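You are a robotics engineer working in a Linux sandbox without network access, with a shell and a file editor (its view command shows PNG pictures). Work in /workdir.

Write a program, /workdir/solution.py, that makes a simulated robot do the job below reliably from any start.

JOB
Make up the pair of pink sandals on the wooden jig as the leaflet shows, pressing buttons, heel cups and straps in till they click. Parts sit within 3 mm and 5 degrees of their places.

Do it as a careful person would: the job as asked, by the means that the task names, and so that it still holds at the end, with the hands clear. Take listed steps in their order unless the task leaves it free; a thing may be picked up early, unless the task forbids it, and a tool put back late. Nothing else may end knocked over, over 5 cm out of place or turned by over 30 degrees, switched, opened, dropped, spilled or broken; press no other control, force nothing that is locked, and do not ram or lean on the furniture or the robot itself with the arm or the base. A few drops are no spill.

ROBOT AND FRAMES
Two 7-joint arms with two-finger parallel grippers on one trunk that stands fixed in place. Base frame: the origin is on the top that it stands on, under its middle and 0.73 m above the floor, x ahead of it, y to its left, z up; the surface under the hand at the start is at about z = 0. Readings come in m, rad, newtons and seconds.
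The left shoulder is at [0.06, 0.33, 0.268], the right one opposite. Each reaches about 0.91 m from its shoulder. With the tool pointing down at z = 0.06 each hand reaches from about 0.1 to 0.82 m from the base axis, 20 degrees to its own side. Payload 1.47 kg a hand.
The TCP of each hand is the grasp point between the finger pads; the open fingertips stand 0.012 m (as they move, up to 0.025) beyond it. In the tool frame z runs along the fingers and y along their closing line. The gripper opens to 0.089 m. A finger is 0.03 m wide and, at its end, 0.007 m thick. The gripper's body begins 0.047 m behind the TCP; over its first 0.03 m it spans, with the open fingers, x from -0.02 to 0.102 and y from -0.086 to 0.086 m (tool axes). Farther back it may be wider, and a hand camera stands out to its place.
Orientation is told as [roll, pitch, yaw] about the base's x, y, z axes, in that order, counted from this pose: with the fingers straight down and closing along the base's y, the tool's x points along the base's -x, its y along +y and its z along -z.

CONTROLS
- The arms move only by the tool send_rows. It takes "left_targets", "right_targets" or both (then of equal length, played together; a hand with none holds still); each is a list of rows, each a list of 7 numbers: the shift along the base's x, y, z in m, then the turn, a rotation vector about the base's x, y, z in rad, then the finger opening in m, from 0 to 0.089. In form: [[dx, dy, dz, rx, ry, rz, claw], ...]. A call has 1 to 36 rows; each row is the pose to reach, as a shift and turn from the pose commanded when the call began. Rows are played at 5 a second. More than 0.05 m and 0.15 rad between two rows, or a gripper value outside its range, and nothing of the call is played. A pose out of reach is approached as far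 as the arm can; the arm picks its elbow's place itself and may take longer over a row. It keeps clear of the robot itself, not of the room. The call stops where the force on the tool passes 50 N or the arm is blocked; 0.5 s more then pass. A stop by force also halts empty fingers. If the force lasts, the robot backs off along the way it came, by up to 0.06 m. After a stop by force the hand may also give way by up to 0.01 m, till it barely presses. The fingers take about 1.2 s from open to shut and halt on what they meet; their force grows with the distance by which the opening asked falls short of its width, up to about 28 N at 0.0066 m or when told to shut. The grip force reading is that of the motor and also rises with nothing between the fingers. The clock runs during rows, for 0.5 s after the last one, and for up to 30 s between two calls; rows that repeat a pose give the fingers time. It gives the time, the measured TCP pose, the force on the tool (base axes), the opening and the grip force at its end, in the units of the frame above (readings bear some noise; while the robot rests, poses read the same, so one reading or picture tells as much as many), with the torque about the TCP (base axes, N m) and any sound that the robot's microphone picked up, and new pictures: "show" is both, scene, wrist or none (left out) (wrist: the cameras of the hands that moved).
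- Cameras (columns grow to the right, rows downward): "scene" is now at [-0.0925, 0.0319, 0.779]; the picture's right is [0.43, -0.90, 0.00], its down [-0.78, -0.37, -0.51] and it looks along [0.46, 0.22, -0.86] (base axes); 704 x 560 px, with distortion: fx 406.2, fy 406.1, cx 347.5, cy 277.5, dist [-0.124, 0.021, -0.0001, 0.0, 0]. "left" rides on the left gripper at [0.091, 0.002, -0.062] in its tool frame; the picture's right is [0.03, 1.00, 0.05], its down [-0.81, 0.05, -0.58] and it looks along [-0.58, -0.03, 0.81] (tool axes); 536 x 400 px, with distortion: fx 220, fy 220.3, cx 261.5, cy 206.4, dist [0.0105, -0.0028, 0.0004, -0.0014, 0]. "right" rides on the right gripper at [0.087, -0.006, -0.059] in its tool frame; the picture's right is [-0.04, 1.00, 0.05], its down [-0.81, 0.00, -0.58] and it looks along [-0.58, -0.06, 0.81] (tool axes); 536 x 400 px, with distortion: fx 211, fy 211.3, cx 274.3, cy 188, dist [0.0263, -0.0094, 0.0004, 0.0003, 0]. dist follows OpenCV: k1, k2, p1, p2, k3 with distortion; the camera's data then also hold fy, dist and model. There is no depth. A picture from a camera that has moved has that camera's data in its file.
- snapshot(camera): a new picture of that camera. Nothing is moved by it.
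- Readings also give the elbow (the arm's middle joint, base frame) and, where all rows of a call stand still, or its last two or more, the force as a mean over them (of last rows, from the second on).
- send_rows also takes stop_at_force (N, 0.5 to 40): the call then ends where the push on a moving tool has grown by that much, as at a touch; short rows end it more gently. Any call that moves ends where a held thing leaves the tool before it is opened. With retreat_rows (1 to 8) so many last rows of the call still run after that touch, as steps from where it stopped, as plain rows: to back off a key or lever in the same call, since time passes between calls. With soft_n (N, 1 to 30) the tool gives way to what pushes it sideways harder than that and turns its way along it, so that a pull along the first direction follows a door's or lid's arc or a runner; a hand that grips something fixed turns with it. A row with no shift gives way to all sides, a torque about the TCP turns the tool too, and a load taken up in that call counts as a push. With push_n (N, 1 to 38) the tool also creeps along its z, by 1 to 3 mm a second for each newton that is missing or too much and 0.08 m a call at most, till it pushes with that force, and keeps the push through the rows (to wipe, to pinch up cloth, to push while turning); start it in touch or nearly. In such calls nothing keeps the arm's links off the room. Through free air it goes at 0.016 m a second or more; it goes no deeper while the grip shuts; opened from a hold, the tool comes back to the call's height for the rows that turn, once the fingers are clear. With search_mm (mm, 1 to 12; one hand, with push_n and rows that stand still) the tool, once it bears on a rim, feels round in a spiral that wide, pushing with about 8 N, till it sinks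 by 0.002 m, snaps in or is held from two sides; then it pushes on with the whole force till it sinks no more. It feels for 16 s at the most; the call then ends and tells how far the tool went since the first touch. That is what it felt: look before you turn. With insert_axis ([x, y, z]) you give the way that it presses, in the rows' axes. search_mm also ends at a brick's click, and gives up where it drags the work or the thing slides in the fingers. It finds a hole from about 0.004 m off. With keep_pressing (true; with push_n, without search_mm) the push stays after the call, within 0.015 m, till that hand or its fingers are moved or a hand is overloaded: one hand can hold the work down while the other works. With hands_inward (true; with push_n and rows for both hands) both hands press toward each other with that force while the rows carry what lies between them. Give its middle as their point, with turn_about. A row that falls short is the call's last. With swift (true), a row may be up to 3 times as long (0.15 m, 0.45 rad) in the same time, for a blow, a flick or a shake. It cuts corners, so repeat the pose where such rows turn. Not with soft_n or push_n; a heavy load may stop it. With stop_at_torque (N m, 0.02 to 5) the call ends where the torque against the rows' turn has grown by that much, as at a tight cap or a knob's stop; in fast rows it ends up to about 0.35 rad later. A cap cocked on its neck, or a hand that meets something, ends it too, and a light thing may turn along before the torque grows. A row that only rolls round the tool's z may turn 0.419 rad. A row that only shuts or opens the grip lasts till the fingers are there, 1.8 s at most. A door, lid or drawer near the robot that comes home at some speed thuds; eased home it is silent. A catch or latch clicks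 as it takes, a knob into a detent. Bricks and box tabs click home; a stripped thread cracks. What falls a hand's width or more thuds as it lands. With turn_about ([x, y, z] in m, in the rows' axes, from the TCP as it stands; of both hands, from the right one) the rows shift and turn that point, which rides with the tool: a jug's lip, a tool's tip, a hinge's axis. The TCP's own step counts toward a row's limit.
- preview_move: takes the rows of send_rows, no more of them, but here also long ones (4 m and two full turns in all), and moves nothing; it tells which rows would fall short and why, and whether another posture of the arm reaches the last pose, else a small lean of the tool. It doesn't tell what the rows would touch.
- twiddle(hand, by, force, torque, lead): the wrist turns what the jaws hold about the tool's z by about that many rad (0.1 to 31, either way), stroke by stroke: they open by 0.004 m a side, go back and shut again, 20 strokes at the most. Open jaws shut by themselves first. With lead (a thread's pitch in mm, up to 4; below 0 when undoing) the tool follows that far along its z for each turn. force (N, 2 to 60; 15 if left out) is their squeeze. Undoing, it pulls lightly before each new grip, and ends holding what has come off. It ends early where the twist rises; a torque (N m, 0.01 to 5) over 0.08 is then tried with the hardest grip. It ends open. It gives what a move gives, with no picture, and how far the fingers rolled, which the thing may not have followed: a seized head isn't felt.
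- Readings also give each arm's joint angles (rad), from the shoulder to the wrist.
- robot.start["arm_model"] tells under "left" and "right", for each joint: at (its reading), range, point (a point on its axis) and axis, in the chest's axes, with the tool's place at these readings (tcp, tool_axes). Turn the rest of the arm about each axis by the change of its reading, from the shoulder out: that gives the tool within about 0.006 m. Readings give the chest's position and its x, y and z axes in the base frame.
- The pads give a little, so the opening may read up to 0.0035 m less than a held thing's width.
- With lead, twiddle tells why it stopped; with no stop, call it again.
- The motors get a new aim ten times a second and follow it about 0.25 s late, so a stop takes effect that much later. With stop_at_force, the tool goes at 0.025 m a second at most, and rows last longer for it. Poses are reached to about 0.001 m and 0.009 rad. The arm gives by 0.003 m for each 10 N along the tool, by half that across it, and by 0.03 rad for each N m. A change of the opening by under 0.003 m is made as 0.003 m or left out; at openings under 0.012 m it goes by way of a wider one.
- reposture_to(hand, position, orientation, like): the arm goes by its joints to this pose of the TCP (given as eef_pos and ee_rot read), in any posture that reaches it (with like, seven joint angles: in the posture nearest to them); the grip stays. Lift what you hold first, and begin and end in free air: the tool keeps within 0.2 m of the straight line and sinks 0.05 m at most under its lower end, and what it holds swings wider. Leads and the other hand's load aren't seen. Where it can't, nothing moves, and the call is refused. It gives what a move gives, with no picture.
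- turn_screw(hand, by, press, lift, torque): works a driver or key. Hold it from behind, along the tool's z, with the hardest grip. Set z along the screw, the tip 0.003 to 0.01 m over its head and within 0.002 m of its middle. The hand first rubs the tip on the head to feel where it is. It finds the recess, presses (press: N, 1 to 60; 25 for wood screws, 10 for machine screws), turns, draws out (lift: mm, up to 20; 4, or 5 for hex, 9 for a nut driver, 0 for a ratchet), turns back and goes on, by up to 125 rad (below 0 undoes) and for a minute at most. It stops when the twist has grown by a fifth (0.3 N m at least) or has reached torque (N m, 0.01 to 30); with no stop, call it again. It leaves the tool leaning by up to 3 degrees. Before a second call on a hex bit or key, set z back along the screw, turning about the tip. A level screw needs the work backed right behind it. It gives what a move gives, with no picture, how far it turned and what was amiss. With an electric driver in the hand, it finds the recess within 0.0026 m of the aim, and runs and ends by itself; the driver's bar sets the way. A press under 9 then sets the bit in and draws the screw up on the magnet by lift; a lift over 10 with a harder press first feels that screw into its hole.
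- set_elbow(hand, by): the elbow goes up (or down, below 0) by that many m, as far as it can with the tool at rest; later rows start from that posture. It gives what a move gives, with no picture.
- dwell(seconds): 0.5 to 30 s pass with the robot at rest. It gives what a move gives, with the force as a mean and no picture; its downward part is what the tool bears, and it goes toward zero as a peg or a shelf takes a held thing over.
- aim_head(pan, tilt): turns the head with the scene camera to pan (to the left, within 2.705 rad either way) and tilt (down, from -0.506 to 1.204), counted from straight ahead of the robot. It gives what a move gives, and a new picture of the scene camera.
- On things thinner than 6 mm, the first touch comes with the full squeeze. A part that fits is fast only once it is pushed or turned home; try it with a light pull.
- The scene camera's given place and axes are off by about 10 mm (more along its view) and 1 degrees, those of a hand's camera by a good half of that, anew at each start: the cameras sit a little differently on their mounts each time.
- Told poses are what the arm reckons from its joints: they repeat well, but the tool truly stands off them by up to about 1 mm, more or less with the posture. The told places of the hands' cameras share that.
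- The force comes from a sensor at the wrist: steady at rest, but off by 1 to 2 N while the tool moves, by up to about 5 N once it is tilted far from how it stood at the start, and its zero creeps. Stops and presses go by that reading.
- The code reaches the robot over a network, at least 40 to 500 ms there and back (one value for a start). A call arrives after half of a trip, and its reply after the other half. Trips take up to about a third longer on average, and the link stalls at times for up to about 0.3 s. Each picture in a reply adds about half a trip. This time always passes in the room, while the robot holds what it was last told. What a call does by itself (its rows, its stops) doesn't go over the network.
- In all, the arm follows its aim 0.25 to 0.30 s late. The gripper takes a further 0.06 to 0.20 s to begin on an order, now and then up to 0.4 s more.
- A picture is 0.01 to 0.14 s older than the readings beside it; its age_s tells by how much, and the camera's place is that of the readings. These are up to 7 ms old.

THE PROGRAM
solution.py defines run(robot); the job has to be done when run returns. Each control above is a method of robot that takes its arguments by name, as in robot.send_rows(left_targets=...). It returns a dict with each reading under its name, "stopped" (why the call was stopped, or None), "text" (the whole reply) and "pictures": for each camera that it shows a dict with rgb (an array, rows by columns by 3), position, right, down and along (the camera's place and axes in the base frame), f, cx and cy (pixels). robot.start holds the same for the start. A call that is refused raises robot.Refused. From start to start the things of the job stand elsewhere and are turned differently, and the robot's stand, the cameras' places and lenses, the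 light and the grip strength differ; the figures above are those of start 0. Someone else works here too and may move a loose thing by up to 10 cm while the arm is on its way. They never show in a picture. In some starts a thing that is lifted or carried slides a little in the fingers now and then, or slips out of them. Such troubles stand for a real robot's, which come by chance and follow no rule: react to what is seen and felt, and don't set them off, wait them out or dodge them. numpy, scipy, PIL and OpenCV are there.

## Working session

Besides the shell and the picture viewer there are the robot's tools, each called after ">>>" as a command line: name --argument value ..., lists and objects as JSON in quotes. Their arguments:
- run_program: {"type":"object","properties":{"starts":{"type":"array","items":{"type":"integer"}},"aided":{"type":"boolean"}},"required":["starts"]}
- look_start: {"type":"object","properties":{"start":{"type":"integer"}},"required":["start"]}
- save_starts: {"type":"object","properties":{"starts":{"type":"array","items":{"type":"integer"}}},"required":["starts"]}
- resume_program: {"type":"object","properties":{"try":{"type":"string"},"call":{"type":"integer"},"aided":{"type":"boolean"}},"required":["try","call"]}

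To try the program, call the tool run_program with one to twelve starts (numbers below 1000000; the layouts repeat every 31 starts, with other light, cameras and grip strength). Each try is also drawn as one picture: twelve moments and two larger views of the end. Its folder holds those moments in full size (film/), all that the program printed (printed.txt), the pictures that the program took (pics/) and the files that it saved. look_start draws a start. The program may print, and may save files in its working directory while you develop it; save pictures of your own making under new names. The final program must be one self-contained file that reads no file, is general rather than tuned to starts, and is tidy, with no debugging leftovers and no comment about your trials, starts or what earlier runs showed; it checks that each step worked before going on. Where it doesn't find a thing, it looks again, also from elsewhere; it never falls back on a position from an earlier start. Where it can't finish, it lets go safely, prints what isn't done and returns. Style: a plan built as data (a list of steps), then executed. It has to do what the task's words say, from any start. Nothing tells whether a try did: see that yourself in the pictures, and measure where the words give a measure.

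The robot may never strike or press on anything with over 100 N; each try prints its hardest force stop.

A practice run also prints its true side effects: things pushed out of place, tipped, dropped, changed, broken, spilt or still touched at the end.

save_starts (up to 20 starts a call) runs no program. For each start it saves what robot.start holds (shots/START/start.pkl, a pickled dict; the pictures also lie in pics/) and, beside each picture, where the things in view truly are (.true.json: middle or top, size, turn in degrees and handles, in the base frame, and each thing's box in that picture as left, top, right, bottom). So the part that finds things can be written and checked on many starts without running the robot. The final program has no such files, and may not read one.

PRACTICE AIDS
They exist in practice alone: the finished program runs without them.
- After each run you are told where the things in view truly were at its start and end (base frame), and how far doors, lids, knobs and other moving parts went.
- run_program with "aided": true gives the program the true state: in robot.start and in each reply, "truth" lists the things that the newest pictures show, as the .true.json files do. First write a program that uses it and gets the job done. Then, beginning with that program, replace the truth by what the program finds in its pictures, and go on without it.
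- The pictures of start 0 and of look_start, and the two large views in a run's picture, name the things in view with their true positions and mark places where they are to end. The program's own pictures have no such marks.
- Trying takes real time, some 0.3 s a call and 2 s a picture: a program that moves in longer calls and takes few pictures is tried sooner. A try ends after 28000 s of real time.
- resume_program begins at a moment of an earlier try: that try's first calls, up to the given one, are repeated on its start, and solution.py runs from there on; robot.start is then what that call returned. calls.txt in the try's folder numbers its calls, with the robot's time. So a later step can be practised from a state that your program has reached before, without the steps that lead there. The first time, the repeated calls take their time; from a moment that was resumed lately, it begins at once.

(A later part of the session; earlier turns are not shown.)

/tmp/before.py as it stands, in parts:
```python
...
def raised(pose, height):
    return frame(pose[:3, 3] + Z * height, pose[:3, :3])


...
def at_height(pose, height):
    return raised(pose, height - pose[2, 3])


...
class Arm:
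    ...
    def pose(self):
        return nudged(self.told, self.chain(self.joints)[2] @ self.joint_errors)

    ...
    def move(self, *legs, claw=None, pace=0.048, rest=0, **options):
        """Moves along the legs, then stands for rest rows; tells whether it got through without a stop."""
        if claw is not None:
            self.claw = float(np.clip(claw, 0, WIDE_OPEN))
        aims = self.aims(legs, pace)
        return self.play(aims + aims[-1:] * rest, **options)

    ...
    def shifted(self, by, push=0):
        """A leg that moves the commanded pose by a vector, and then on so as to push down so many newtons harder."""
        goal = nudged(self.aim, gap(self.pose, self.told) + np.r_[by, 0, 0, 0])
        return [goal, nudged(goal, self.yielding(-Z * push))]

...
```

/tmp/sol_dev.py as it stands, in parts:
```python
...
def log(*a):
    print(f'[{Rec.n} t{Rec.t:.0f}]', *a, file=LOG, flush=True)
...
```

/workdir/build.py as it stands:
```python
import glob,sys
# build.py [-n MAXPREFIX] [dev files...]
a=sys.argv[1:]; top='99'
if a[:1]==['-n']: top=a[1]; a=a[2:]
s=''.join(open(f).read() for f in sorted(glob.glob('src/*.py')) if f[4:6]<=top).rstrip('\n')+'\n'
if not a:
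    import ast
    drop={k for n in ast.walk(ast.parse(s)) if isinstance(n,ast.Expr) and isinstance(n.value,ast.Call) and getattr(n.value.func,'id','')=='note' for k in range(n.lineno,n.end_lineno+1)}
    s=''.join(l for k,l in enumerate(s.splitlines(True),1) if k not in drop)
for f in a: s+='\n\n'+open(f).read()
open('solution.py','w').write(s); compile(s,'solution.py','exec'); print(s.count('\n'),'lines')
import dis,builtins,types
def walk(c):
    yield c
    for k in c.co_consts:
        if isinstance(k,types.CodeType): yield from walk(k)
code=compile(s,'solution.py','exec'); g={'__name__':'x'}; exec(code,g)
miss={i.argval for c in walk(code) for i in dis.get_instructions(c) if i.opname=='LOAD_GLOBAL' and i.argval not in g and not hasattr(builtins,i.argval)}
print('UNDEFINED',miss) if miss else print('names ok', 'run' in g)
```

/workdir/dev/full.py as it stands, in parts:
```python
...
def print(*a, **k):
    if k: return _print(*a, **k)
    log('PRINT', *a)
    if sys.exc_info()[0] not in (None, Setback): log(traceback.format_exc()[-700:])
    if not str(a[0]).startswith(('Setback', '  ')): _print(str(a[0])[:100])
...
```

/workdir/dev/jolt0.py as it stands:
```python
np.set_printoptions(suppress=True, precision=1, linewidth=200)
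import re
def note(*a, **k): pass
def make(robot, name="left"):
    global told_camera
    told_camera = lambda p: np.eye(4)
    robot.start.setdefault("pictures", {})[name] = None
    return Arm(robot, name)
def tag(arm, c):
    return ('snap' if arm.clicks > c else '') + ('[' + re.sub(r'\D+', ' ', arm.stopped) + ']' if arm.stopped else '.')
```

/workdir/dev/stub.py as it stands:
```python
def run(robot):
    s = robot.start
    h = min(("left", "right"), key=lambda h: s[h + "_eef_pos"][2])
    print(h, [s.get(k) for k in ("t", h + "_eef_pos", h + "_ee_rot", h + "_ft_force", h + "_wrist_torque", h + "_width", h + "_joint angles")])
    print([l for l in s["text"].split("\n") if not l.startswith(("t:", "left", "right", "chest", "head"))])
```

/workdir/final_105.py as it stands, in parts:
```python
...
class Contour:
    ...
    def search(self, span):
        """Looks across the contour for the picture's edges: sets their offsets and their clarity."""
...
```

```bash
cd /workdir && sed -n 1332,1416p final_105.py; sed -n 1616,1657p final_105.py; grep -n "button" dev/mech.py dev/mech2.py | cut -c1-220
```

```text
# ---------------------------------------------------------------- choosing grips

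# Where a part can be pinched, in mm: the middle between the fingers, their closing line, the width between
# them, the half length and height of the patch that they bear on, and how far aside of it they may be set.
# Only the first pinch of a kind holds it well enough to fit it; the others serve to move or turn it.
Pinch = namedtuple("Pinch", "middle closing width patch asides", defaults=[(0,)])


def sole_pinches(kind, side):
    """Across the waist, the ball or the heel, by the faces at either rim, and by a dowel."""
    half = THICKNESS[kind] / 2
    pinches = [Pinch((x, y * side, half), rot(Z * side * yaw * DEG) @ Y, width, (14, half))
               for x, y, yaw, width in ((-23, 2.6, 2.7, 54.8), (36, 0, 0, 70.4), (-45, 1.5, 3, 54.3))]
    pinches += [Pinch((-58, 0.9 * side, half), Y, 54.2, (6, half), (-13, -9, 9, 13))]
    pinches += [Pinch((-6, y * side, half), Z, 2 * half, (9, 14)) for y in (21.5, -15)]
    x, y = DOWELS[1]
    return pinches + [Pinch((x, y * side, 23), closing, 6.1, (4, 11)) for closing in (X, Y) if kind == "outsole"]


PINCHES = {key: sole_pinches(*key) for key in itertools.product(SOLES, SIDES)}
ASIDES = 0, -6, 6, -12, 12
PINCHES["button", 0] = [Pinch((0, 0, 4), Y, 23, (4, 4), ASIDES)]
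PINCHES["heel cup", 0] = [
    Pinch((10, 0, 11), Y, 45.2, (12, 10), ASIDES),
    *(Pinch((13, CUP_RADIUS * side, 12), Y, 4, (11, 10)) for side in SIDES),
    *(Pinch((3.7, 3.5 * side, 10), rot(Z * side * 43.6 * DEG) @ X, 56, (5, 9)) for side in SIDES)]
PINCHES["buckle strap", 0] = [
    Pinch((0, 0, 6), Y, 45.5, (9.5, 5.5), ASIDES),
    *(Pinch((0, 17 * side, 20), X, 19, (4, 12)) for side in SIDES),
    *(Pinch((0, 20.7 * side, 3), Y, 4.4, (9.5, 7), (-6, 6)) for side in SIDES),
    *(Pinch((0, -6 * side, 18.5), rot(X * side * -31 * DEG) @ Z, 60.7, (5, 6)) for side in SIDES)]
PINCHES["flower strap", 0] = [
    Pinch((0, 0, 5), Y, 61.2, (9.5, 4.5), ASIDES),
    *(Pinch((0, 26 * side, 12), X, 19, (4, 8)) for side in SIDES),
    *(Pinch((0, 28.5 * side, 1), Y, 4.4, (9.5, 5), (-9, 9)) for side in SIDES),
    Pinch((0, 0, 26.4), Z, 14.3, (15, 9.5))]
CLEARANCE, HOVER = 1.4 * MM, 0.06
TIPS = 0.8 * X, -0.8 * X, 0.95 * Y, -0.95 * Y  # leans from which a sole that is let go falls flat

Transfer = namedtuple("Transfer", "arm pose grip width target final cost")
Stroke = namedtuple("Stroke", "arm first last cost")


def twins(part, pose, fineness=1):
    """The poses in which a part looks as it does in this one."""
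    count = {"button": 24 * fineness, **dict.fromkeys(STRAPS, 2)}.get(part.kind, 1)
    first = bearing(pose[2]) if part.kind == "button" else 0
    return [pose @ frame(axes=rot(Z * (first + k * 2 * np.pi / count))) for k in range(count)]


@functools.cache
class Grips:
    """Every way to hold a kind of part: the tool's pose in the part's frame, and what speaks against it."""

    def __init__(self, kind, side, scale):
        rows = [(*row, number == 0) for number, pinch in enumerate(PINCHES[kind, side])
                for row in self.variants(SHAPES[kind, side], scale, pinch, 3.5 if number == 0 else 2)]
        self.poses, self.widths, self.costs, self.firm = map(np.array, zip(*rows))
        self.costs += (0.5 + 0.7 * (kind not in SOLES)) * ~self.firm + 0.4 * (self.widths < 0.01) * (kind in SOLES)
        hands = {width: hand_points(width) for width in set(self.widths)}
        self.fingers, self.bodies = (np.array([apply(pose, hands[width][k]) for pose, width, *_ in rows])
                                     for k in (0, 1))

    @staticmethod
    def variants(shape, scale, pinch, fineness):
        """The pose, width and cost of the pinch at each angle and depth at which the fingers miss the rest."""
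        width, middle = pinch.width * scale, np.array(pinch.middle) * scale
        patch = np.array([(x * pinch.patch[0], 0, z * pinch.patch[1])
                          for x in np.linspace(-1, 1, 9) for z in np.linspace(-1, 1, 9)]) * scale
        coming = X if pinch.closing[2] > 0.5 else Z
        for angle, flip in itertools.product(np.arange(-180, 180, 15) * DEG, (0, np.pi)):
            turn = rot(Y * angle) @ rot(Z * flip)
            axes = np.c_[np.cross(coming, pinch.closing), pinch.closing, -coming] @ turn
            x, _, z = (patch @ turn).T
            across, out, along = ((shape.skin / MM * scale - middle) @ axes).T
            depths = np.arange(z.max() - 2, z.min() + 2, -max(1.2, z.max() / fineness))
            for depth, aside in itertools.product(depths, pinch.asides):
                share = np.mean(((15.5 - abs(x - aside)).clip(0, 1)) * (depth + 0.5 - z).clip(0, 1))
                sweep = width / 2 + PLAY / MM + np.interp(depth - along, (0, 18, 30, 41), (9, 11, 18, 29))
                front = np.where(abs(out) > width / 2 + 1.2, depth + 1, depth - 55)  # of the fingers, or of the palm
                if share > 0.2 and not ((abs(across - aside) < 16.5) & (along < front) & (abs(out) < sweep)).any():
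                    pose = frame((middle + axes @ (aside, 0, depth)) * MM, axes) @ frame(-Z * fingertip(width * MM))
                    yield pose, width * MM, 1 + 1.5 * (1 - share) ** 2 + 0.01 * abs(aside)


class Hold:
    """A part in the fingers; grip is the tool's pose in the part's frame."""

    def __init__(self, arm, part, width):
        self.arm, self.part, self.width = arm, part, width
        self.origin, self.losses, self.soft = part.pose, arm.losses, part.kind in SQUEEZES and width > 0.01
        self.grip = self.anchor = inv(part.pose) @ arm.pose

    @property
    def kept(self):
        """Whether the fingers, as far as they can feel, still hold the part."""
        filled = self.soft or max(self.width - 5 * MM, 1.2 * MM) < self.arm.opening < self.width + 3 * MM
        return filled and self.arm.squeeze > 0.6 and self.arm.losses == self.losses

    def measure(self, view):
        """Finds in the hand's picture how the part sits in the fingers, where it may have slid."""
        def fit(grip, x, z, slack):
            guess = view.tool @ frame((x * MM, 0, z * MM)) @ inv(grip)
            return Fit([view], part.shape, guess, scale, (*slack, 0.02 * (part.kind != "button"), 0),
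                       screens=[apply(view.tool, view.hand.points)[view.hand.faces]], axes=view.tool[:3, :3])

        part = self.part
        if not self.kept:
            raise Setback(f"the {part.kind} has left the fingers")
        free, view.free = view.free, view.filled  # the part shows in front of the fingers, too
        scale = part.scale * (1 - self.soft * (1 - self.arm.opening / self.width) * self.anchor[:3, 1] ** 2)
        steady = fit(self.anchor, 0, 0, (.0007, .001, .0004, .01, .015))
        slid = max((fit(self.grip, *slide, (.003, .001, .002, .02, .08)) for slide in SLIDES), key=lambda f: f.score)
        skins = np.array([apply(pose, part.shape.skin * scale) for pose in (steady.pose, slid.pose)])
        pixels, way = (np.median(norm(after - before, axis=1)) for before, after in (view.project(skins), skins / MM))
        across = pixels > 1.5 + 0.4 * way  # one picture can't tell a slide along its line of sight
        if across and slid.score > max(steady.score + 0.12, FAINT):
            self.anchor, steady = inv(slid.pose) @ view.tool, slid
        self.grip, part.pose = inv(steady.pose) @ view.tool, steady.pose
        view.free = free * ~cover(view, [part])

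    def overhang(self, relief, pose):
        """How far over this pose the part has to stay for the hand to keep off what lies under it."""
        fingers, body = (apply(pose @ self.grip, points) for points in hand_points(self.width))
        return max(relief.sunk(fingers, SNUG), relief.sunk(body, SNUG) + 4 * MM)


dev/mech.py:30:            ('button',0,'button',0,(*DOWELS[0],29.9),((0,0,2),0,23),6.5),('button',0,'button',3,(*DOWELS[1],29.9),((0,0,2),0,23),6.5),('heel cup',0,'heel',0,(*DOWELS[0],29.9),((6,0,4),0,46),7.6),
dev/mech.py:37:        if kind == 'button': P[:3,:3] = rot(Z*(bearing(P[:3,3]-arm.shoulder)+1.5))
dev/mech.py:40:        f = Fit([v], sh, P, s, [.003,.003,.0003,0,0,.03*(kind!='button'),0]); log('fit', f.score, gap(f.pose,P)*1000); P = f.pose
dev/mech.py:51:            v = arm.look(); f = Fit([v], sh, v.tool@H, sv, [.002,.001,.001,.02,.04,.02*(kind!='button'),0], axes=v.tool[:3,:3])
dev/mech.py:68:            f = Fit([v], sh, here, s, [.002,.002,.002,.02,.02,.02*(kind!='button'),0], spans=(4,2.5,1.5)); log('before', f.score, gap(f.pose,goal)*1000, [(k['centre'],k['yaw'],k['tilt'],k['foot_top_z']) fo
dev/mech.py:69:            cw, px, top = {'button':(0,0,9.7),'heel cup':(.034*s,13,31.8),'buckle strap':(0,0,44.5),'flower strap':(0,0,33.6)}[kind]
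dev/mech.py:75:        f = Fit([v], sh, goal, s, [.002,.002,.001,0,0,.02*(kind!='button'),0], spans=(4,2.5,1.5)); log('after', f.score, gap(f.pose,goal)*1000, apply(f.pose,sh.middle*s)*1000, [(k['centre'],k['yaw'],k['til
dev/mech2.py:14:    L.mount=np.array([[0.028712665125489544, -0.8260193334999686, -0.562909978189816, 0.08663040917902032], [0.9995596697059834, 0.027944106796255176, 0.009979658943305826, -0.002664018587704617], [0.0074
dev/mech2.py:20:            ('button',0,'button',0,(*DOWELS[0],29.9),((0,0,2),0,23),6.5),('button',0,'button',3,(*DOWELS[1],29.9),((0,0,2),0,23),6.5),('heel cup',0,'heel',0,(*DOWELS[0],29.9),((6,0,4),0,46),7.6),
dev/mech2.py:27:        if kind == 'button': P[:3,:3] = rot(Z*(bearing(P[:3,3]-arm.shoulder)+1.5))
dev/mech2.py:30:        f = Fit([v], sh, P, s, [.003,.003,.0003,0,0,.03*(kind!='button'),0]); log('fit', f.score, gap(f.pose,P)*1000); P = f.pose
dev/mech2.py:41:            v = arm.look(); f = Fit([v], sh, v.tool@H, sv, [.002,.001,.001,.02,.04,.02*(kind!='button'),0], axes=v.tool[:3,:3])
dev/mech2.py:58:            f = Fit([v], sh, here, s, [.002,.002,.002,.02,.02,.02*(kind!='button'),0], spans=(4,2.5,1.5)); log('before', f.score, gap(f.pose,goal)*1000, [(k['centre'],k['yaw'],k['tilt'],k['foot_top_z']) f
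dev/mech2.py:59:            cw, px, top = {'button':(0,0,9.7),'heel cup':(.034*s,13,31.8),'buckle strap':(0,0,44.5),'flower strap':(0,0,33.6)}[kind]
dev/mech2.py:65:        f = Fit([v], sh, goal, s, [.002,.002,.001,0,0,.02*(kind!='button'),0], spans=(4,2.5,1.5)); log('after', f.score, gap(f.pose,goal)*1000, apply(f.pose,sh.middle*s)*1000, [(k['centre'],k['yaw'],k['ti
```

```bash
cd /workdir && cat > dev/jolt.py <<'E'
def run(robot):
    arm = make(robot); home = arm.pose
    arm.move(claw=0.034)
    arm.move(at_height(home, 0.0406 + 0.001 + 0.0025 + 0.02495), pace=0.005, stop_at_force=5)
    arm.move(claw=0.0148); arm.move(); zero = arm.force[2]
    print(arm.pose[:3, 3] * 1000, arm.opening, arm.squeeze, arm.force)
    for k in range(9):
        c = arm.clicks
        arm.move(arm.shifted(0 * Z, 4.5))
        print(arm.pose[:3, 3] * 1000, arm.opening, arm.force, tag(arm, c))
    arm.move(raised(arm.pose, 0.0005)); arm.move(claw=0.034)
    arm.move(raised(home, 0.03))
E
python build.py dev/jolt0.py dev/jolt.py
```

```text
2274 lines
names ok True
```

>>> resume_program --try "106_start272" --call 402

```text
start 272: the program ran to its end; ended at 499 s after 16 calls; force stops 0; side effects: none; picture: runs/112_start272/film.png
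truly, at the start (base frame, m): left black outsole middle [0.263, 0.208, 0.013], turned 0.0 degrees; left cork midsole middle [0.242, 0.339, 0.001], turned 6.0 degrees; left cream footbed middle [0.223, 0.425, -0.001], turned 11.0 degrees; right black outsole middle [0.21, -0.147, 0.013], turned -165.0 degrees; right cork midsole middle [0.337, -0.218, 0.001], turned 3.0 degrees; right cream footbed middle [0.277, -0.343, -0.001], turned -8.0 degrees; teal cushion button middle [0.09, 0.209, -0.001], turned -120.0 degrees; teal cushion button middle [0.11, 0.074, -0.001], turned -10.0 degrees; pink heel cup middle [0.419, 0.252, 0.02], turned 6.0 degrees; pink buckle strap middle [0.488, 0.489, 0.004], turned -176.0 degrees; pink flower strap middle [0.552, 0.355, 0.005], turned -22.0 degrees; teal cushion button middle [0.112, -0.004, -0.001], turned 53.0 degrees; teal cushion button middle [0.167, -0.003, -0.001], turned -141.0 degrees; pink heel cup middle [0.554, -0.262, 0.016], turned -79.0 degrees; pink buckle strap middle [0.656, -0.293, 0.004], turned -180.0 degrees; pink flower strap middle [0.369, -0.097, 0.005], turned -31.0 degrees
truly, at the end (base frame, m): left black outsole middle [0.353, 0.113, 0.027], turned 5.0 degrees; left cork midsole middle [0.353, 0.114, 0.025], turned 6.0 degrees; left cream footbed middle [0.353, 0.114, 0.036], turned 5.0 degrees; right black outsole middle [0.366, -0.006, 0.027], turned 6.0 degrees; right cork midsole middle [0.366, -0.006, 0.025], turned 6.0 degrees; right cream footbed middle [0.366, -0.006, 0.036], turned 6.0 degrees; teal cushion button middle [0.294, 0.109, 0.046], turned -104.0 degrees; teal cushion button middle [0.11, 0.074, -0.001], turned -10.0 degrees; pink heel cup middle [0.419, 0.252,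 0.02], turned 6.0 degrees; pink buckle strap middle [0.488, 0.489, 0.004], turned -176.0 degrees; teal cushion button middle [0.112, -0.004, -0.001], turned 53.0 degrees; teal cushion button middle [0.167, -0.003, -0.001], turned -141.0 degrees; pink heel cup middle [0.554, -0.262, 0.016], turned -79.0 degrees; pink buckle strap middle [0.656, -0.293, 0.004], turned -180.0 degrees; pink flower strap middle [0.369, -0.097, 0.005], turned -31.0 degrees; sandal leaflet middle [0.593, 0.078, 0.12], turned -84.0 degrees
[294.7 107.2  68.9] 0.0231 27.3 [-0.3  0.8 -0.3]
[294.4 107.5  68.5] 0.0231 [-0.1  0.6  2.5] .
[294.5 107.7  68.2] 0.0231 [0.6 0.2 7.8] .
[294.4 107.7  68.1] 0.0231 [ 0.7 -0.4 11.6] .
[294.5 107.8  68. ] 0.0231 [ 1.3 -1.  14.7] .
[294.6 107.8  67. ] 0.0231 [ 2.6 -2.4 15.6] snap.
[294.5 107.8  66.9] 0.0231 [ 1.5 -1.6 22.1] .
[294.2 108.1  65.6] 0.0231 [ 2.6 -2.3 22.8] .
[294.2 108.3  65.3] 0.0231 [ 2.6 -2.8 26. ] .
[293.8 108.4  64.5] 0.0231 [ 2.5 -3.2 29.5] .
```

```bash
cd /workdir && cp dev/stub.py solution.py; for r in 024_start120 024_start94 054_start173 064_start206 086_start226 006_start27; do echo == $r; grep -B3 -A2 "passed its limit" runs/$r/log.txt | cut -c1-130 | tail -6; done; sed -n '452p;513p;554p;612p;665p;721p;984p' runs/106_start276/calls.txt; sed -n '647p' runs/106_start275/calls.txt
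```

```text
== 024_start120
[474 t614] transfer button left True 3.225 [0.3  0.47 0.  ] [0.42 0.32 0.04] 0.023 0.211 1.764
[477 t623] confirm button 0.512 27 [-1.71 -0.26 -0.   -0.09  0.01 -0.  ] vs truth [-1.27  1.92  4.85] 0
[481 t628] down [-0.21 -0.38  0.26  3.56  0.16  0.63] [ 0.6 -0.2 -0.2]
[482 t629]   > stopped in row 1 (left hand): the force on the tool passed its limit at 50 N (the readings are from after the stop)
[483 t630] grip 23.465 15.6 [ 1.  -0.2  2.2]
[483 t630] PRINT Setback: the fingers didn't close on the button
== 024_start94
[592 t732] press [0.24 0.01 1.19] [ 0.  -0.9 18.5]
[593 t733]   > heard: snap
[593 t733] press [-0.16 -0.08  0.39] [ 0.9 -0.1 24.4]
[594 t734]   > stopped in row 3 (left hand): the force on the tool passed its limit at 128 N (the readings are from after the stop
[595 t736] ===== place the button of the right sandal
[595 t736] transfer button right False 3.116 [0.19 0.25 0.  ] [ 0.41  0.15 -0.  ] 0.024 29.184 30.0
== 054_start173
[522 t729] seated 2.488 [-0.1   0.11  2.36 -9.88  4.91 -2.14]
[522 t729] ===== press the button of the right sandal
[524 t731] route 0.123 None 0.016
[528 t736]   > heard: snap | stopped in row 4 (left hand): the force on the tool passed its limit at 53 N (the readings are from a
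[528 t736] dab 1
[529 t737] ===== place the button of the right sandal
== 064_start206
[480 t672] seated 1.369 [ 0.14 -0.2   1.32  2.73  3.05 -4.22]
[480 t672] ===== press the button of the right sandal
[482 t674] route 0.12 None 0.002
[486 t680]   > heard: snap | stopped in row 5 (left hand): the force on the tool passed its limit at 50 N (the readings are from a
[486 t680] dab 1
[487 t681] ===== place the button of the right sandal
== 086_start226
[1305 t1673] seated 2.388 [ 0.13  0.5   2.01 10.06  9.8  -6.24]
[1305 t1673] ===== press the flower strap of the right sandal
[1308 t1676] route 0.112 None 0.007
[1312 t1681]   > heard: snap | stopped in row 4 (left hand): the force on the tool passed its limit at 54 N (the readings are from
[1312 t1681] dab 1
[1313 t1682] ===== inspect the outsole of the left sandal
== 006_start27
[153 t219] in 1.0 [-0.24  0.09  1.83  2.3  -0.31  2.82] [0.3 0.  0.6]
[154 t220] in 0 [-0.04 -0.21  0.83  2.3  -0.31  2.82] [-0.1 -0.7  3.1]
[155 t221] in -2.0 [-0.14 -0.01 -0.07  2.3  -0.31  2.82] [-1.8 -0.7  5.8]
[156 t222]   > stops so far: 1, the hardest at 50 N | stopped in row 1 (left hand): the force on the tool passed its limit at 50 N
[156 t222] in -4.0 [-0.15 -1.23 -0.36 -3.56  5.23  2.82] [-0.3 -0.3  1.2]
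[157 t224]   > stops so far: 1, the hardest at 50 N
452 704.3 s send_rows
513 803.3 s send_rows
554 867.7 s send_rows
612 958.0 s send_rows
665 1044.3 s send_rows
721 1139.5 s send_rows
984 1584.5 s send_rows
647 905.4 s send_rows
```

>>> resume_program --try "106_start276" --call 452

```text
start 276: the program ran to its end; ended at 704 s after 0 calls; force stops 0; side effects: the hand isn't clear of sa outsole l; picture: runs/113_start276/film.png
truly, at the start (base frame, m): left black outsole middle [0.389, 0.482, 0.015], turned 9.0 degrees; left cork midsole middle [0.417, 0.595, 0.003], turned -22.0 degrees; left cream footbed middle [0.489, 0.717, 0.0], turned -90.0 degrees; right black outsole middle [0.361, 0.122, 0.015], turned -18.0 degrees; right cork midsole middle [0.347, 0.018, 0.003], turned -15.0 degrees; right cream footbed middle [0.239, -0.081, 0.0], turned -27.0 degrees; teal cushion button middle [0.266, 0.314, 0.001], turned -49.0 degrees; teal cushion button middle [0.211, 0.129, 0.001], turned 147.0 degrees; pink heel cup middle [0.723, 0.535, 0.017], turned -15.0 degrees; pink buckle strap middle [0.711, 0.644, 0.006], turned 158.0 degrees; pink flower strap middle [0.611, 0.654, 0.022], turned -9.0 degrees; teal cushion button middle [0.17, 0.25, 0.001], turned -22.0 degrees; teal cushion button middle [0.242, 0.281, 0.001], turned 15.0 degrees; pink heel cup middle [0.626, 0.005, 0.017], turned 132.0 degrees; pink buckle strap middle [0.328, 0.327, 0.006], turned 78.0 degrees; pink flower strap middle [0.11, 0.175, 0.006], turned 66.0 degrees
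truly, at the end (base frame, m): left black outsole middle [0.478, 0.366, 0.029], turned -9.0 degrees; left cork midsole middle [0.479, 0.366, 0.027], turned -9.0 degrees; left cream footbed middle [0.479, 0.366, 0.038], turned -9.0 degrees; right black outsole middle [0.456, 0.242, 0.029], turned -9.0 degrees; right cork midsole middle [0.456, 0.243, 0.027], turned -10.0 degrees; right cream footbed middle [0.456, 0.242, 0.038], turned -10.0 degrees; teal cushion button middle [0.419, 0.376, 0.049], turned -95.0 degrees; teal cushion button middle [0.211, 0.129, 0.001], turned 147.0 degrees; pink heel cup middle [0.723, 0.535, 0.017], turned -15.0 degrees; pink buckle strap middle [0.711, 0.644, 0.006], turned 158.0 degrees; pink flower strap middle [0.611, 0.654, 0.022], turned -9.0 degrees; teal cushion button middle [0.17, 0.25, 0.001], turned -22.0 degrees; teal cushion button middle [0.242, 0.281, 0.001], turned 15.0 degrees; pink heel cup middle [0.626, 0.005, 0.017], turned 132.0 degrees; pink buckle strap middle [0.328, 0.327, 0.006], turned 78.0 degrees; pink flower strap middle [0.11, 0.175, 0.006], turned 66.0 degrees
left [704.3, [0.4199, 0.3767, 0.0835], [0.002, -0.003, 2.115], [0.2, 0.8, -0.1], [-0.13, 0.05, 0.01], 0.0084, [0.597, -0.12, -0.738, 2.611, -0.143, 0.628, -1.047]]
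[]
```

>>> resume_program --try "106_start276" --call 612

```text
start 276: the program ran to its end; ended at 958 s after 0 calls; force stops 1, the hardest at 91 N; side effects: the hand isn't clear of sa footbed r; picture: runs/114_start276/film.png
truly, at the start (base frame, m): left black outsole middle [0.389, 0.482, 0.015], turned 9.0 degrees; left cork midsole middle [0.417, 0.595, 0.003], turned -22.0 degrees; left cream footbed middle [0.489, 0.717, 0.0], turned -90.0 degrees; right black outsole middle [0.361, 0.122, 0.015], turned -18.0 degrees; right cork midsole middle [0.347, 0.018, 0.003], turned -15.0 degrees; right cream footbed middle [0.239, -0.081, 0.0], turned -27.0 degrees; teal cushion button middle [0.266, 0.314, 0.001], turned -49.0 degrees; teal cushion button middle [0.211, 0.129, 0.001], turned 147.0 degrees; pink heel cup middle [0.723, 0.535, 0.017], turned -15.0 degrees; pink buckle strap middle [0.711, 0.644, 0.006], turned 158.0 degrees; pink flower strap middle [0.611, 0.654, 0.022], turned -9.0 degrees; teal cushion button middle [0.17, 0.25, 0.001], turned -22.0 degrees; teal cushion button middle [0.242, 0.281, 0.001], turned 15.0 degrees; pink heel cup middle [0.626, 0.005, 0.017], turned 132.0 degrees; pink buckle strap middle [0.328, 0.327, 0.006], turned 78.0 degrees; pink flower strap middle [0.11, 0.175, 0.006], turned 66.0 degrees
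truly, at the end (base frame, m): left black outsole middle [0.477, 0.365, 0.029], turned -10.0 degrees; left cork midsole middle [0.477, 0.365, 0.027], turned -10.0 degrees; left cream footbed middle [0.477, 0.365, 0.038], turned -9.0 degrees; right black outsole middle [0.456, 0.243, 0.029], turned -10.0 degrees; right cork midsole middle [0.456, 0.243, 0.027], turned -10.0 degrees; right cream footbed middle [0.456, 0.243, 0.038], turned -10.0 degrees; teal cushion button middle [0.418, 0.376, 0.048], turned -95.0 degrees; teal cushion button middle [0.396, 0.253, 0.048], turned -60.0 degrees; pink buckle strap middle [0.711, 0.644, 0.006], turned 158.0 degrees; pink flower strap middle [0.611, 0.654, 0.022], turned -9.0 degrees; teal cushion button middle [0.496, 0.363, 0.048], turned -4.0 degrees; pink heel cup middle [0.626, 0.005, 0.017], turned 132.0 degrees; pink buckle strap middle [0.328, 0.327, 0.006], turned 78.0 degrees; pink flower strap middle [0.11, 0.175, 0.006], turned 66.0 degrees; sandal leaflet middle [0.703, 0.265, 0.125], turned -100.0 degrees; finisher leaflet middle [0.57, -0.509, 0.125], turned -99.0 degrees
left [958.0, [0.4736, 0.238, 0.0829], [0.007, -0.002, -1.665], [0.2, 0.5, -0.8], [-0.09, 0.06, 0.02], 0.0084, [0.429, 0.087, -0.209, 2.407, 0.033, 0.642, 1.67]]
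['heard: snap', 'stops so far: 1, the hardest at 91 N']
```

>>> resume_program --try "106_start276" --call 453

```text
start 276: the program ran to its end; ended at 706 s after 0 calls; force stops 1, the hardest at 91 N; side effects: sa pad0 l is still touched; picture: runs/115_start276/film.png
truly, at the start (base frame, m): left black outsole middle [0.389, 0.482, 0.015], turned 9.0 degrees; left cork midsole middle [0.417, 0.595, 0.003], turned -22.0 degrees; left cream footbed middle [0.489, 0.717, 0.0], turned -90.0 degrees; right black outsole middle [0.361, 0.122, 0.015], turned -18.0 degrees; right cork midsole middle [0.347, 0.018, 0.003], turned -15.0 degrees; right cream footbed middle [0.239, -0.081, 0.0], turned -27.0 degrees; teal cushion button middle [0.266, 0.314, 0.001], turned -49.0 degrees; teal cushion button middle [0.211, 0.129, 0.001], turned 147.0 degrees; pink heel cup middle [0.723, 0.535, 0.017], turned -15.0 degrees; pink buckle strap middle [0.711, 0.644, 0.006], turned 158.0 degrees; pink flower strap middle [0.611, 0.654, 0.022], turned -9.0 degrees; teal cushion button middle [0.17, 0.25, 0.001], turned -22.0 degrees; teal cushion button middle [0.242, 0.281, 0.001], turned 15.0 degrees; pink heel cup middle [0.626, 0.005, 0.017], turned 132.0 degrees; pink buckle strap middle [0.328, 0.327, 0.006], turned 78.0 degrees; pink flower strap middle [0.11, 0.175, 0.006], turned 66.0 degrees
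truly, at the end (base frame, m): left black outsole middle [0.477, 0.366, 0.029], turned -9.0 degrees; left cork midsole middle [0.477, 0.366, 0.027], turned -10.0 degrees; left cream footbed middle [0.477, 0.365, 0.038], turned -9.0 degrees; right black outsole middle [0.456, 0.242, 0.029], turned -9.0 degrees; right cork midsole middle [0.456, 0.243, 0.027], turned -10.0 degrees; right cream footbed middle [0.456, 0.242, 0.038], turned -10.0 degrees; teal cushion button middle [0.418, 0.376, 0.048], turned -95.0 degrees; teal cushion button middle [0.211, 0.129, 0.001], turned 147.0 degrees; pink buckle strap middle [0.711, 0.644, 0.006], turned 158.0 degrees; pink flower strap middle [0.611, 0.654, 0.022], turned -9.0 degrees; teal cushion button middle [0.17, 0.25, 0.001], turned -22.0 degrees; teal cushion button middle [0.242, 0.281, 0.001], turned 15.0 degrees; pink heel cup middle [0.626, 0.005, 0.017], turned 132.0 degrees; pink buckle strap middle [0.328, 0.327, 0.006], turned 78.0 degrees; pink flower strap middle [0.11, 0.175, 0.006], turned 66.0 degrees; sandal leaflet middle [0.703, 0.265, 0.125], turned -100.0 degrees
left [706.2, [0.4201, 0.3754, 0.0784], [0.007, -0.003, 2.11], [-1.8, 0.8, 3.7], [-0.19, 0.15, 0.01], 0.0084, [0.6, -0.098, -0.738, 2.611, -0.115, 0.614, -1.072]]
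['heard: snap', 'stops so far: 1, the hardest at 91 N', 'stopped in row 5 (left hand): the force on the tool passed its limit at 91 N (the readings are from after the stop); the commanded pose is now the measured one']
```

```bash
cd /workdir && python - <<'E'
import glob,re,collections
res=collections.defaultdict(list)
for f in sorted(glob.glob('runs/0[0-5]*/log.txt')):
    kind=None;last=0;got=False
    for l in open(f):
        m=re.search(r'===== (\w+) the (.*) of',l)
        if m: kind=m[2] if m[1]=='press' else None;last=0;got=False
        if kind=='button' and not got:
            m=re.search(r'\] press .*\[([^\]]*)\]\s*$',l)
            if m:
                try: last=max(last,float(m[1].split()[-1]))
                except: pass
            if 'snap' in l: res[f.split('/')[1]].append(round(last));got=True
print('; '.join(f"{k[9:]}:{','.join(map(str,v))}" for k,v in res.items() if max(v)>0))
g=collections.defaultdict(list)
for f in sorted(glob.glob('runs/0[2-8]*/log.txt')):
    for l in open(f):
        m=re.search(r'\] grip ([\d.]+) ([\d.]+)',l)
        if m and 20<float(m[1])<25: g[f].append(float(m[2]))
import numpy as np
print(sorted(round(np.median(v)) for v in g.values()))
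E
grep -n "SQUEEZES =" -A2 final_105.py
```

```text
34:21,9,15,20; 34:16,9,14,21; 39:20,19,16,14; 43:8,21,22,20; 56:14,22,14,20; 100:16,14,22,19; 120:9,20,21,15; 93:15,22,8,15; 94:10,20,18,21; 95:12,27,22,20; 97:12,16,14,12; 98:23,13,14,14; 99:23,14,22,8
[16, 21, 21, 21, 22, 22, 22, 22, 22, 22, 22, 22, 22, 22, 22, 22, 22, 22, 22, 22, 22, 22, 22, 22, 22, 22, 22, 22, 22, 22, 22, 22, 22, 22, 22, 22, 22, 22, 22, 22, 22, 22, 22, 22, 22, 22, 23, 23, 23, 23, 23, 23, 23, 23, 23, 23, 23, 23, 23, 23, 23, 23, 23, 23, 23, 23, 23, 23, 23, 23, 23, 23, 23, 23, 24, 24, 24, 24, 24, 24, 24, 24, 24, 24, 24, 24, 24, 24, 24, 24, 24, 24]
1599:SQUEEZES = {"outsole": 11 * MM, "footbed": 6 * MM}  # these soles are soft: a harder grip would narrow their holes
1600-# First guesses of how far a part has slid between the fingers, in mm along the tool's x and z.
1601-SLIDES = (0, 0), (6, 0), (-6, 0), (12, 0), (-12, 0), (0, 5), (0, -5), (0, -10)
```

```bash
cd /workdir && for r in runs/02[5-9]* runs/03[01]* runs/03[89]* runs/04* runs/050* runs/05[6-9]* runs/06[0-2]*; do n=$(wc -l < $r/solution.py); if [ $n -lt 60 ]; then echo "== $r ($(wc -l < $r/calls.txt))"; sed -n 3p $r/solution.py | cut -c1-150; grep -v "^\[" $r/printed.txt | sed 's/stopped in row/r/;s/(left hand): the force on the tool passed its limit at//;s/(the.*//' | tr '\n' '|' | cut -c1-330; echo; fi; done; cat dev/cyc2.py dev/cyc3.py
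```

```text
== runs/025_start94 (594)
    r=robot.send_rows(left_targets=[[0.002607012081832949, -0.00038711932829005313, 0.00506856215823126, 0.0003098956662941885, 2.6918753162054345e-05
735.2 None [0.3848, 0.279, 0.0982] [-0.3, 0.4, -0.7]|

== runs/026_start94 (894)
    rng=np.random.default_rng(0)
None [0.3847 0.2792 0.0791]|15 down r 5  128 N |1 [ 3.3 27.2 32.6]|

== runs/027_start94 (756)
def run(robot):
closed [] [14.68 16.55 17.9 ] [ 0.0005  0.001  -0.0044]|

== runs/028_start94 (654)
def run(robot):
None [0.38 0.28 0.08]|1 down r 5  170 N (t|14 [-0.18  0.09  0.  ] [-0.08 -0.11  0.1 ] 1.7000000000000455 [-0.5  0.  -1.1] [-0.9, 0.1, 26.9]|15 [-0.4  -0.08  0.  ] [-0.5   0.02 -0.1 ] 1.6000000000000227 [-1.1 -0.1 -1.2] [-0.7, 0.5, 26.5]|16 [-0.4  -0.08  0.  ] [0.8  0.42 0.  ] 1.7000000000000455 [-0.5  0.3 -1.1] [-1.7, 2.1, 27.1]

== runs/029_start94 (821)
C,DX,TILT,N=0.018,0.0135,0.05,110
r 3  128 N |None [400.5 280.1  78.4] [-5.1, 2.5, 16.2]|1 [ -5.5   0.8 -10.4] [0.5, 0.7, 9.4] [-0.02, -0.09, -0.02] 0.0196 [-0.03, -0.004, -1.541]|32 up r 2 (left hand): the held thing left the tool; the commanded pose i|41 up r 3 (left hand): the held thing left the tool; the commanded pose i|52 up r 3 (left hand): the held thin

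== runs/030_start94 (700)
C,DX,DY,TILT,N,SIG=0.004,0.005,0.005,(0.03,0.05),100,.0008
None|None [-0.4, 0.5, -0.4] 0.004|0 r 16  499 N (|1|

== runs/031_start94 (678)
def run(robot):
None|other [-2.6, -0.1, 25.1]|same [-3.5, 1.7, 27.8]|

== runs/038_start117 (416)
np.set_printoptions(suppress=True, precision=1)
first r 2  258 N |

== runs/039_start117 (419)
np.set_printoptions(suppress=True, precision=1)
first None|0.02 0 [-1.2  1.  -4.7] [-0.7, -0.1, 1.1] [0.05, 0.03, 0.05] 0.0199 snap|STOP 0.02 0 r 5  61 N |

== runs/040_start117 (564)
np.set_printoptions(suppress=True, precision=1)
footbed 0 [-1.9  1.4 -7.2] [-2.6, -1.6, 27.3] None|footbed 29 [-2.7  1.7 -7.3] [-1.5, -0.9, 25.8] None|one 0 [-2.4  5.2 -7.4] [1.8, 8.2, 28.9] snap|one 24 [-2.   5.6 -7.7] [1.7, 9.1, 29.7] None|closed 0 [-2.   1.7 -5.6] [-0.4, 2.9, 31.2] None|closed 14 [-1.6  1.4 -5.7] [-0.3, 0.8, 30.2] None|

== runs/041_start117 (471)
np.set_printoptions(suppress=True, precision=1)
closed 0 [-0.8 -0.1 -5.6] [-0.7, -0.6, 31.5] snap|STOP closed 1 up 571.1 row 2  458 N (t|closed 24 [-2.4  1.5 -5.8] [-2.5, 0.3, 30.2] None|

== runs/042_start117 (505)
np.set_printoptions(suppress=True, precision=1)
other 0 [-1.9  1.2 -7.2] [0.2, 1.7, 24.3] None|other 29 [-2.4  2.5 -7.5] [-0.1, 0.8, 24.6] None|closed 0 [-1.4  0.  -5.6] [2.5, -1.5, 27.3] snap|closed 11 [-2.1  2.1 -5.9] [-0.1, 1.1, 29.6] None|

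== runs/043_start117 (508)
np.set_printoptions(suppress=True, precision=1)
air 0 [ 0.2 -1.3  0. ] [0.5, -0.5, 0.2] None|air 29 [0.6 0.2 0.3] [0.4, -0.8, -0.2] None|closed 0 [-2.1  1.6 -5.9] [-0.1, -0.2, 29.8] snap|STOP closed 0 up 657.8 row 1  472 N (t|closed 11 [-2.   1.8 -5.9] [-0.2, 0.7, 30.3] None|

== runs/044_start117 (438)
np.set_printoptions(suppress=True, precision=1)
one 0 [-2.3  5.2 -7.3] [2.2, 9.5, 30.4] [0.64, 0.02, 0.0] [-0.024, -0.008, -3.016] 0.0229 snap|one 9 [-2.   5.1 -7.6] [2.2, 9.3, 29.7] [0.59, 0.07, -0.01] [-0.027, -0.007, -3.016] 0.0229 None|

== runs/045_start117 (453)
np.set_printoptions(suppress=True, precision=1)
one 0 [-3.2  4.4 -7.2] [2.1, 8.2, 29.6] [0.69, -0.05, 0.03] [-0.028, -0.005, -3.016] 0.0225 snap|one 7 [-2.8  4.7 -7.2] [1.9, 8.2, 30.4] [0.68, -0.02, -0.01] [-0.024, -0.007, -3.018] 0.0225 None|closed 0 [-1.4  1.3 -5.8] [-1.0, 1.1, 32.2] [0.11, -0.02, 0.03] [-0.008, 0.0, -3.028] 0.0 None|closed 7 [-2.7  1.2 -5.7] [-2.3, 0.5, 30

== runs/046_start117 (475)
np.set_printoptions(suppress=True, precision=1)
one6 0 [-1.6 10.3 -7.2] [1.6, 2.5, 26.2] [0.41, 0.14, 0.03] [-0.019, -0.01, -3.018] 0.0185 snap|STOP one6 0 up 569.0 row 2 (left hand): the held thing left the tool; the commanded pose i|STOP one6 1 up 575.4 row 2 (left hand): the held thing left the tool; the commanded pose i|one6 3 [-3.3 11.3 -7.4] [-2.2, 4.3, 29.2] [0.42, 0.0

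== runs/047_start117 (427)
def run(robot):

== runs/048_start117 (422)
def run(robot):

== runs/049_start117 (435)
def run(robot):
closed r 2  70 N |

== runs/050_start117 (428)
def run(robot):
0 [-1.5  1.4 -4. ] [-0.2, -0.5, 0.0] 0.0244 None None|1 [-2.3  2.4 -6.2] [0.1, -0.4, 5.1] 0.0244 None None|2 [-2.3  2.5 -6.6] [-0.2, 1.2, 12.7] 0.0244 None None|3 [-2.2  2.6 -6.7] [0.0, 1.2, 16.6] 0.0244 None None|4 [-0.4  0.8 -1.6] [-0.2, -0.9, -0.3] 0.0244 None None|5 [-2.3  2.6 -7.1] [-0.4, 1.4, 16.7] 0.0244 None None|6 [-0.3

== runs/056_start185 (527)
C=[{'left_targets': [[0.0, 0.0, 0.0, 0.0, 0.0, 0.0, 0.009]]}, {'left_targets': [[0.00013, 0.00079, -0.02872, -0.00317, -0.00173, 0.03451, 0.009]]}, {'
0 snap |

== runs/057_start185 (527)
C=[{'left_targets': [[0.0, 0.0, 0.0, 0.0, 0.0, 0.0, 0.0]]}, {'left_targets': [[0.00013, 0.00079, -0.02872, -0.00317, -0.00173, 0.03451, 0.0]]}, {'left
0 snap |

== runs/058_start117 (414)
np.set_printoptions(suppress=True, precision=1)

== runs/059_start117 (524)
np.set_printoptions(suppress=True, precision=1)
apart 0 [-0.2  0.1 -5.6] [-0.8, -1.0, 31.2] [0.1, 0.05, 0.03] [-0.009, -0.006, -3.021] 0.0088 snap|apart 24 [-2.   1.3 -5.5] [-1.0, -1.2, 31.4] [0.05, 0.02, 0.04] [-0.003, -0.003, -3.025] 0.0088 None|closed 0 [-1.3  1.2 -5.7] [-1.3, 1.2, 32.4] [0.17, -0.05, 0.03] [-0.012, 0.0, -3.028] 0.0 None|STOP closed 2 up 649.8 row 1  133 N

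import numpy as np,pickle
np.set_printoptions(suppress=True,precision=2)
def run(robot):
    rng=np.random.default_rng();L=[]
    up=np.array([0.0070,-0.0012,0.0152])
    def go(a,c=0.,**k):
        r=robot.send_rows(left_targets=[[*map(float,p),0,0,0,c] for p in a],**k);L.append({k:v for k,v in r.items() if k!='pictures'})
        if r.get('heard'): print(len(L),r['heard'])
        return r
    r=go([up*.7,up+[0,0,.01]],show='wrist');print(r['stopped'])
    if r['stopped']: r=go([[0,0,.01]])
    for name,home,u in (('other',[0.4055,0.402,0.0795],[.007,.0015,.0152]),('same',[0.3847,0.2792,0.0795],up)):
        home,u=np.array(home),np.array(u)
        d=home+[0,0,.01]-r['left_eef_pos'];r=go([d/4,d/2,d*.75,d])
        for k in range(20):
            d=home-np.array(r['left_eef_pos'])+np.r_[rng.normal(0,.0004,2),0]
            r=go([d-u*s for s in (0,.25,.5,.75,1)]);f=r['left_ft_force']
            if not r['stopped']: r=go([u/3,u*2/3,u],**({'show':'wrist'} if k%4==0 else {}))
            if r['stopped']:
                print(name,k,len(L),r['stopped'][:80]);r=go([[0,0,.004]],show='wrist')
        print(name,f);r=go([[0,0,.01]],show='wrist')
    pickle.dump(L,open('L.pkl','wb'))
import numpy as np
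np.set_printoptions(suppress=True, precision=1)
def run(robot):
    rng = np.random.default_rng(SEED)
    def go(a, c): return robot.send_rows(left_targets=[[*map(float, p), c] for p in a])
    Z = np.array([0, 0, 1., 0, 0, 0]); up0 = np.array(UP); R0 = np.array(robot.start['left_ee_rot'])
    from scipy.spatial.transform import Rotation as Ro
    def to(r, p): return np.r_[p - np.array(r['left_eef_pos']), (Ro.from_euler('xyz', R0) * Ro.from_euler('xyz', r['left_ee_rot']).inv()).as_rotvec()]
    r = go([.008 * Z], 0.)
    for name, c, off, share, n in PHASES:
        home = np.array(HOME) + off; up = up0 + share * np.array([0, -1., 0, 0, 0, 0])
        r = go([to(r, np.r_[home[:2], HOME[2] + .008]) * s for s in (.33, .66, 1, 1, 1)], c)
        r = go([np.r_[home - r['left_eef_pos'], 0, 0, 0]], c)
        for k in range(n):
            d = np.r_[home - r['left_eef_pos'] + np.r_[rng.normal(0, .0004, 2), 0], 0, 0, 0]
            r = go([d - up * s for s in (0, .25, .5, .75, 1)], c)
            if k in (0, n - 1) or r.get('heard'): print(name, k, (r['left_eef_pos'] - home) * 1000, r['left_ft_force'], r['left_wrist_torque'], r['left_ee_rot'], r['left_width'], r.get('heard'))
            way = 'down'
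            if not r['stopped']: r = go([up * .6, up], c); way = 'up'
            if r['stopped']:
                print('STOP', name, k, way, r['t'], r['stopped'][11:80]); r = go([.015 * Z], c)
                if 'limit' in r['text'] or int((__import__('re').findall(r'at (\d+) N', str(r['text'])) or [0])[0]) > 150: pass
                r = go([to(r, home + [0, 0, .008])], c); r = go([to(r, home)], c)
        r = go([np.r_[0, 0, HOME[2] + .008 - home[2], 0, 0, 0]], c)
```

```bash
cd /workdir && cat > dev/jolt.py <<'E'
def run(robot):
    arm = make(robot); home = arm.pose; bed = home[2, 3] - 0.005 - 0.0248 - 0.0098
    def tips(): return round((arm.pose[2, 3] - 0.02495 - bed) * 1000, 1)
    def grip(h, claw=0.):
        arm.move(arm.pose); arm.move(claw=0.034)
        arm.move(at_height(home, bed + h + 0.02495), pace=0.005)
        arm.move(claw=claw); arm.move(); print('\ngrip', tips(), arm.opening, arm.squeeze, end=': ')
    grip(0.005)
    for k in range(11):
        c = arm.clicks
        arm.move(arm.shifted(0 * Z, 3 if k else 12)); print(tips(), arm.force[2], tag(arm, c), end=' | ')
    for f in (25, 28, 31):
        grip(0.0045); c = arm.clicks
        arm.move(arm.shifted(0 * Z, 50), pace=0.005, stop_at_force=f); print(f, tips(), arm.force[2], tag(arm, c), end='')
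    for f in (26, 30, 34):
        grip(0.0045); c = arm.clicks
        arm.move(arm.shifted(0 * Z, f)); print('quick', f, tips(), arm.force[2], tag(arm, c), end=' ')
        arm.move(); print(tips(), arm.force[2], end='')
    arm.move(arm.pose); arm.move(claw=0.034)
    arm.move(raised(home, 0.03))
E
python build.py dev/jolt0.py dev/jolt.py
```

```text
2282 lines
names ok True
```

>>> resume_program --try "106_start276" --call 452

```text
start 276: the program ran to its end; ended at 780 s after 58 calls; force stops 0; side effects: none; picture: runs/116_start276/film.png
truly, at the start (base frame, m): left black outsole middle [0.389, 0.482, 0.015], turned 9.0 degrees; left cork midsole middle [0.417, 0.595, 0.003], turned -22.0 degrees; left cream footbed middle [0.489, 0.717, 0.0], turned -90.0 degrees; right black outsole middle [0.361, 0.122, 0.015], turned -18.0 degrees; right cork midsole middle [0.347, 0.018, 0.003], turned -15.0 degrees; right cream footbed middle [0.239, -0.081, 0.0], turned -27.0 degrees; teal cushion button middle [0.266, 0.314, 0.001], turned -49.0 degrees; teal cushion button middle [0.211, 0.129, 0.001], turned 147.0 degrees; pink heel cup middle [0.723, 0.535, 0.017], turned -15.0 degrees; pink buckle strap middle [0.711, 0.644, 0.006], turned 158.0 degrees; pink flower strap middle [0.611, 0.654, 0.022], turned -9.0 degrees; teal cushion button middle [0.17, 0.25, 0.001], turned -22.0 degrees; teal cushion button middle [0.242, 0.281, 0.001], turned 15.0 degrees; pink heel cup middle [0.626, 0.005, 0.017], turned 132.0 degrees; pink buckle strap middle [0.328, 0.327, 0.006], turned 78.0 degrees; pink flower strap middle [0.11, 0.175, 0.006], turned 66.0 degrees
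truly, at the end (base frame, m): left black outsole middle [0.478, 0.366, 0.029], turned -10.0 degrees; left cork midsole middle [0.479, 0.366, 0.027], turned -9.0 degrees; left cream footbed middle [0.479, 0.366, 0.038], turned -9.0 degrees; right black outsole middle [0.456, 0.242, 0.029], turned -9.0 degrees; right cork midsole middle [0.456, 0.243, 0.027], turned -10.0 degrees; right cream footbed middle [0.456, 0.242, 0.038], turned -10.0 degrees; teal cushion button middle [0.419, 0.376, 0.048], turned -92.0 degrees; teal cushion button middle [0.211, 0.129, 0.001], turned 147.0 degrees; pink heel cup middle [0.723, 0.535, 0.017], turned -15.0 degrees; pink buckle strap middle [0.711, 0.644, 0.006], turned 158.0 degrees; pink flower strap middle [0.611, 0.654, 0.022], turned -9.0 degrees; teal cushion button middle [0.17, 0.25, 0.001], turned -22.0 degrees; teal cushion button middle [0.242, 0.281, 0.001], turned 15.0 degrees; pink heel cup middle [0.626, 0.005, 0.017], turned 132.0 degrees; pink buckle strap middle [0.328, 0.327, 0.006], turned 78.0 degrees; pink flower strap middle [0.11, 0.175, 0.006], turned 66.0 degrees

grip 5.5 0.0239 27.9: 4.9 12.1 . | 3.9 14.9 snap. | 3.8 15.6 . | 3.8 18.2 . | 3.8 22.7 . | 3.8 24.3 . | 3.6 28.9 . | 3.6 30.3 . | 3.6 34.9 . | 3.6 36.2 . | 3.6 42.1 . | 
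grip 4.4 0.0239 27.4: 25 4.4 4.3 [ 4 ]
grip 4.2 0.0239 28.3: 28 4.1 1.4 [ 5 ]
grip 4.5 0.0239 27.9: 31 4.5 4.5 [ 5 ]
grip 4.8 0.0239 28.1: quick 26 4.7 28.3 . 4.6 27.6
grip 4.5 0.0239 27.9: quick 30 4.3 31.1 . 4.3 31.0
grip 4.3 0.0239 28.0: quick 34 4.1 35.4 . 4.0 35.4
```

```bash
cd /workdir && cat > dev/jolt.py <<'E'
def run(robot):
    arm = make(robot); home = arm.pose; bed = home[2, 3] - 0.005 - 0.0248 - 0.0096
    def tips(): return round((arm.pose[2, 3] - 0.02495 - bed) * 1000, 1)
    def grip(h, claw=0.):
        arm.move(arm.pose); arm.move(claw=0.034)
        arm.move(at_height(home, bed + h + 0.02495), pace=0.005)
        arm.move(claw=claw); arm.move(); print('\ngrip', claw, tips(), arm.opening, arm.squeeze, end=': ')
    for h, claw in ((.005, 0), (.0035, .0148), (.0035, 0), (.005, .0148), (.0025, .0148)):
        grip(h, claw)
        for k in range(6):
            c = arm.clicks
            arm.move(arm.shifted(0 * Z, 5 if k else 14)); print(tips(), arm.force[2], tag(arm, c), end=' | ')
    arm.move(arm.pose); arm.move(claw=0.034)
    arm.move(raised(home, 0.03))
E
python build.py dev/jolt0.py dev/jolt.py
```

```text
2276 lines
names ok True
```

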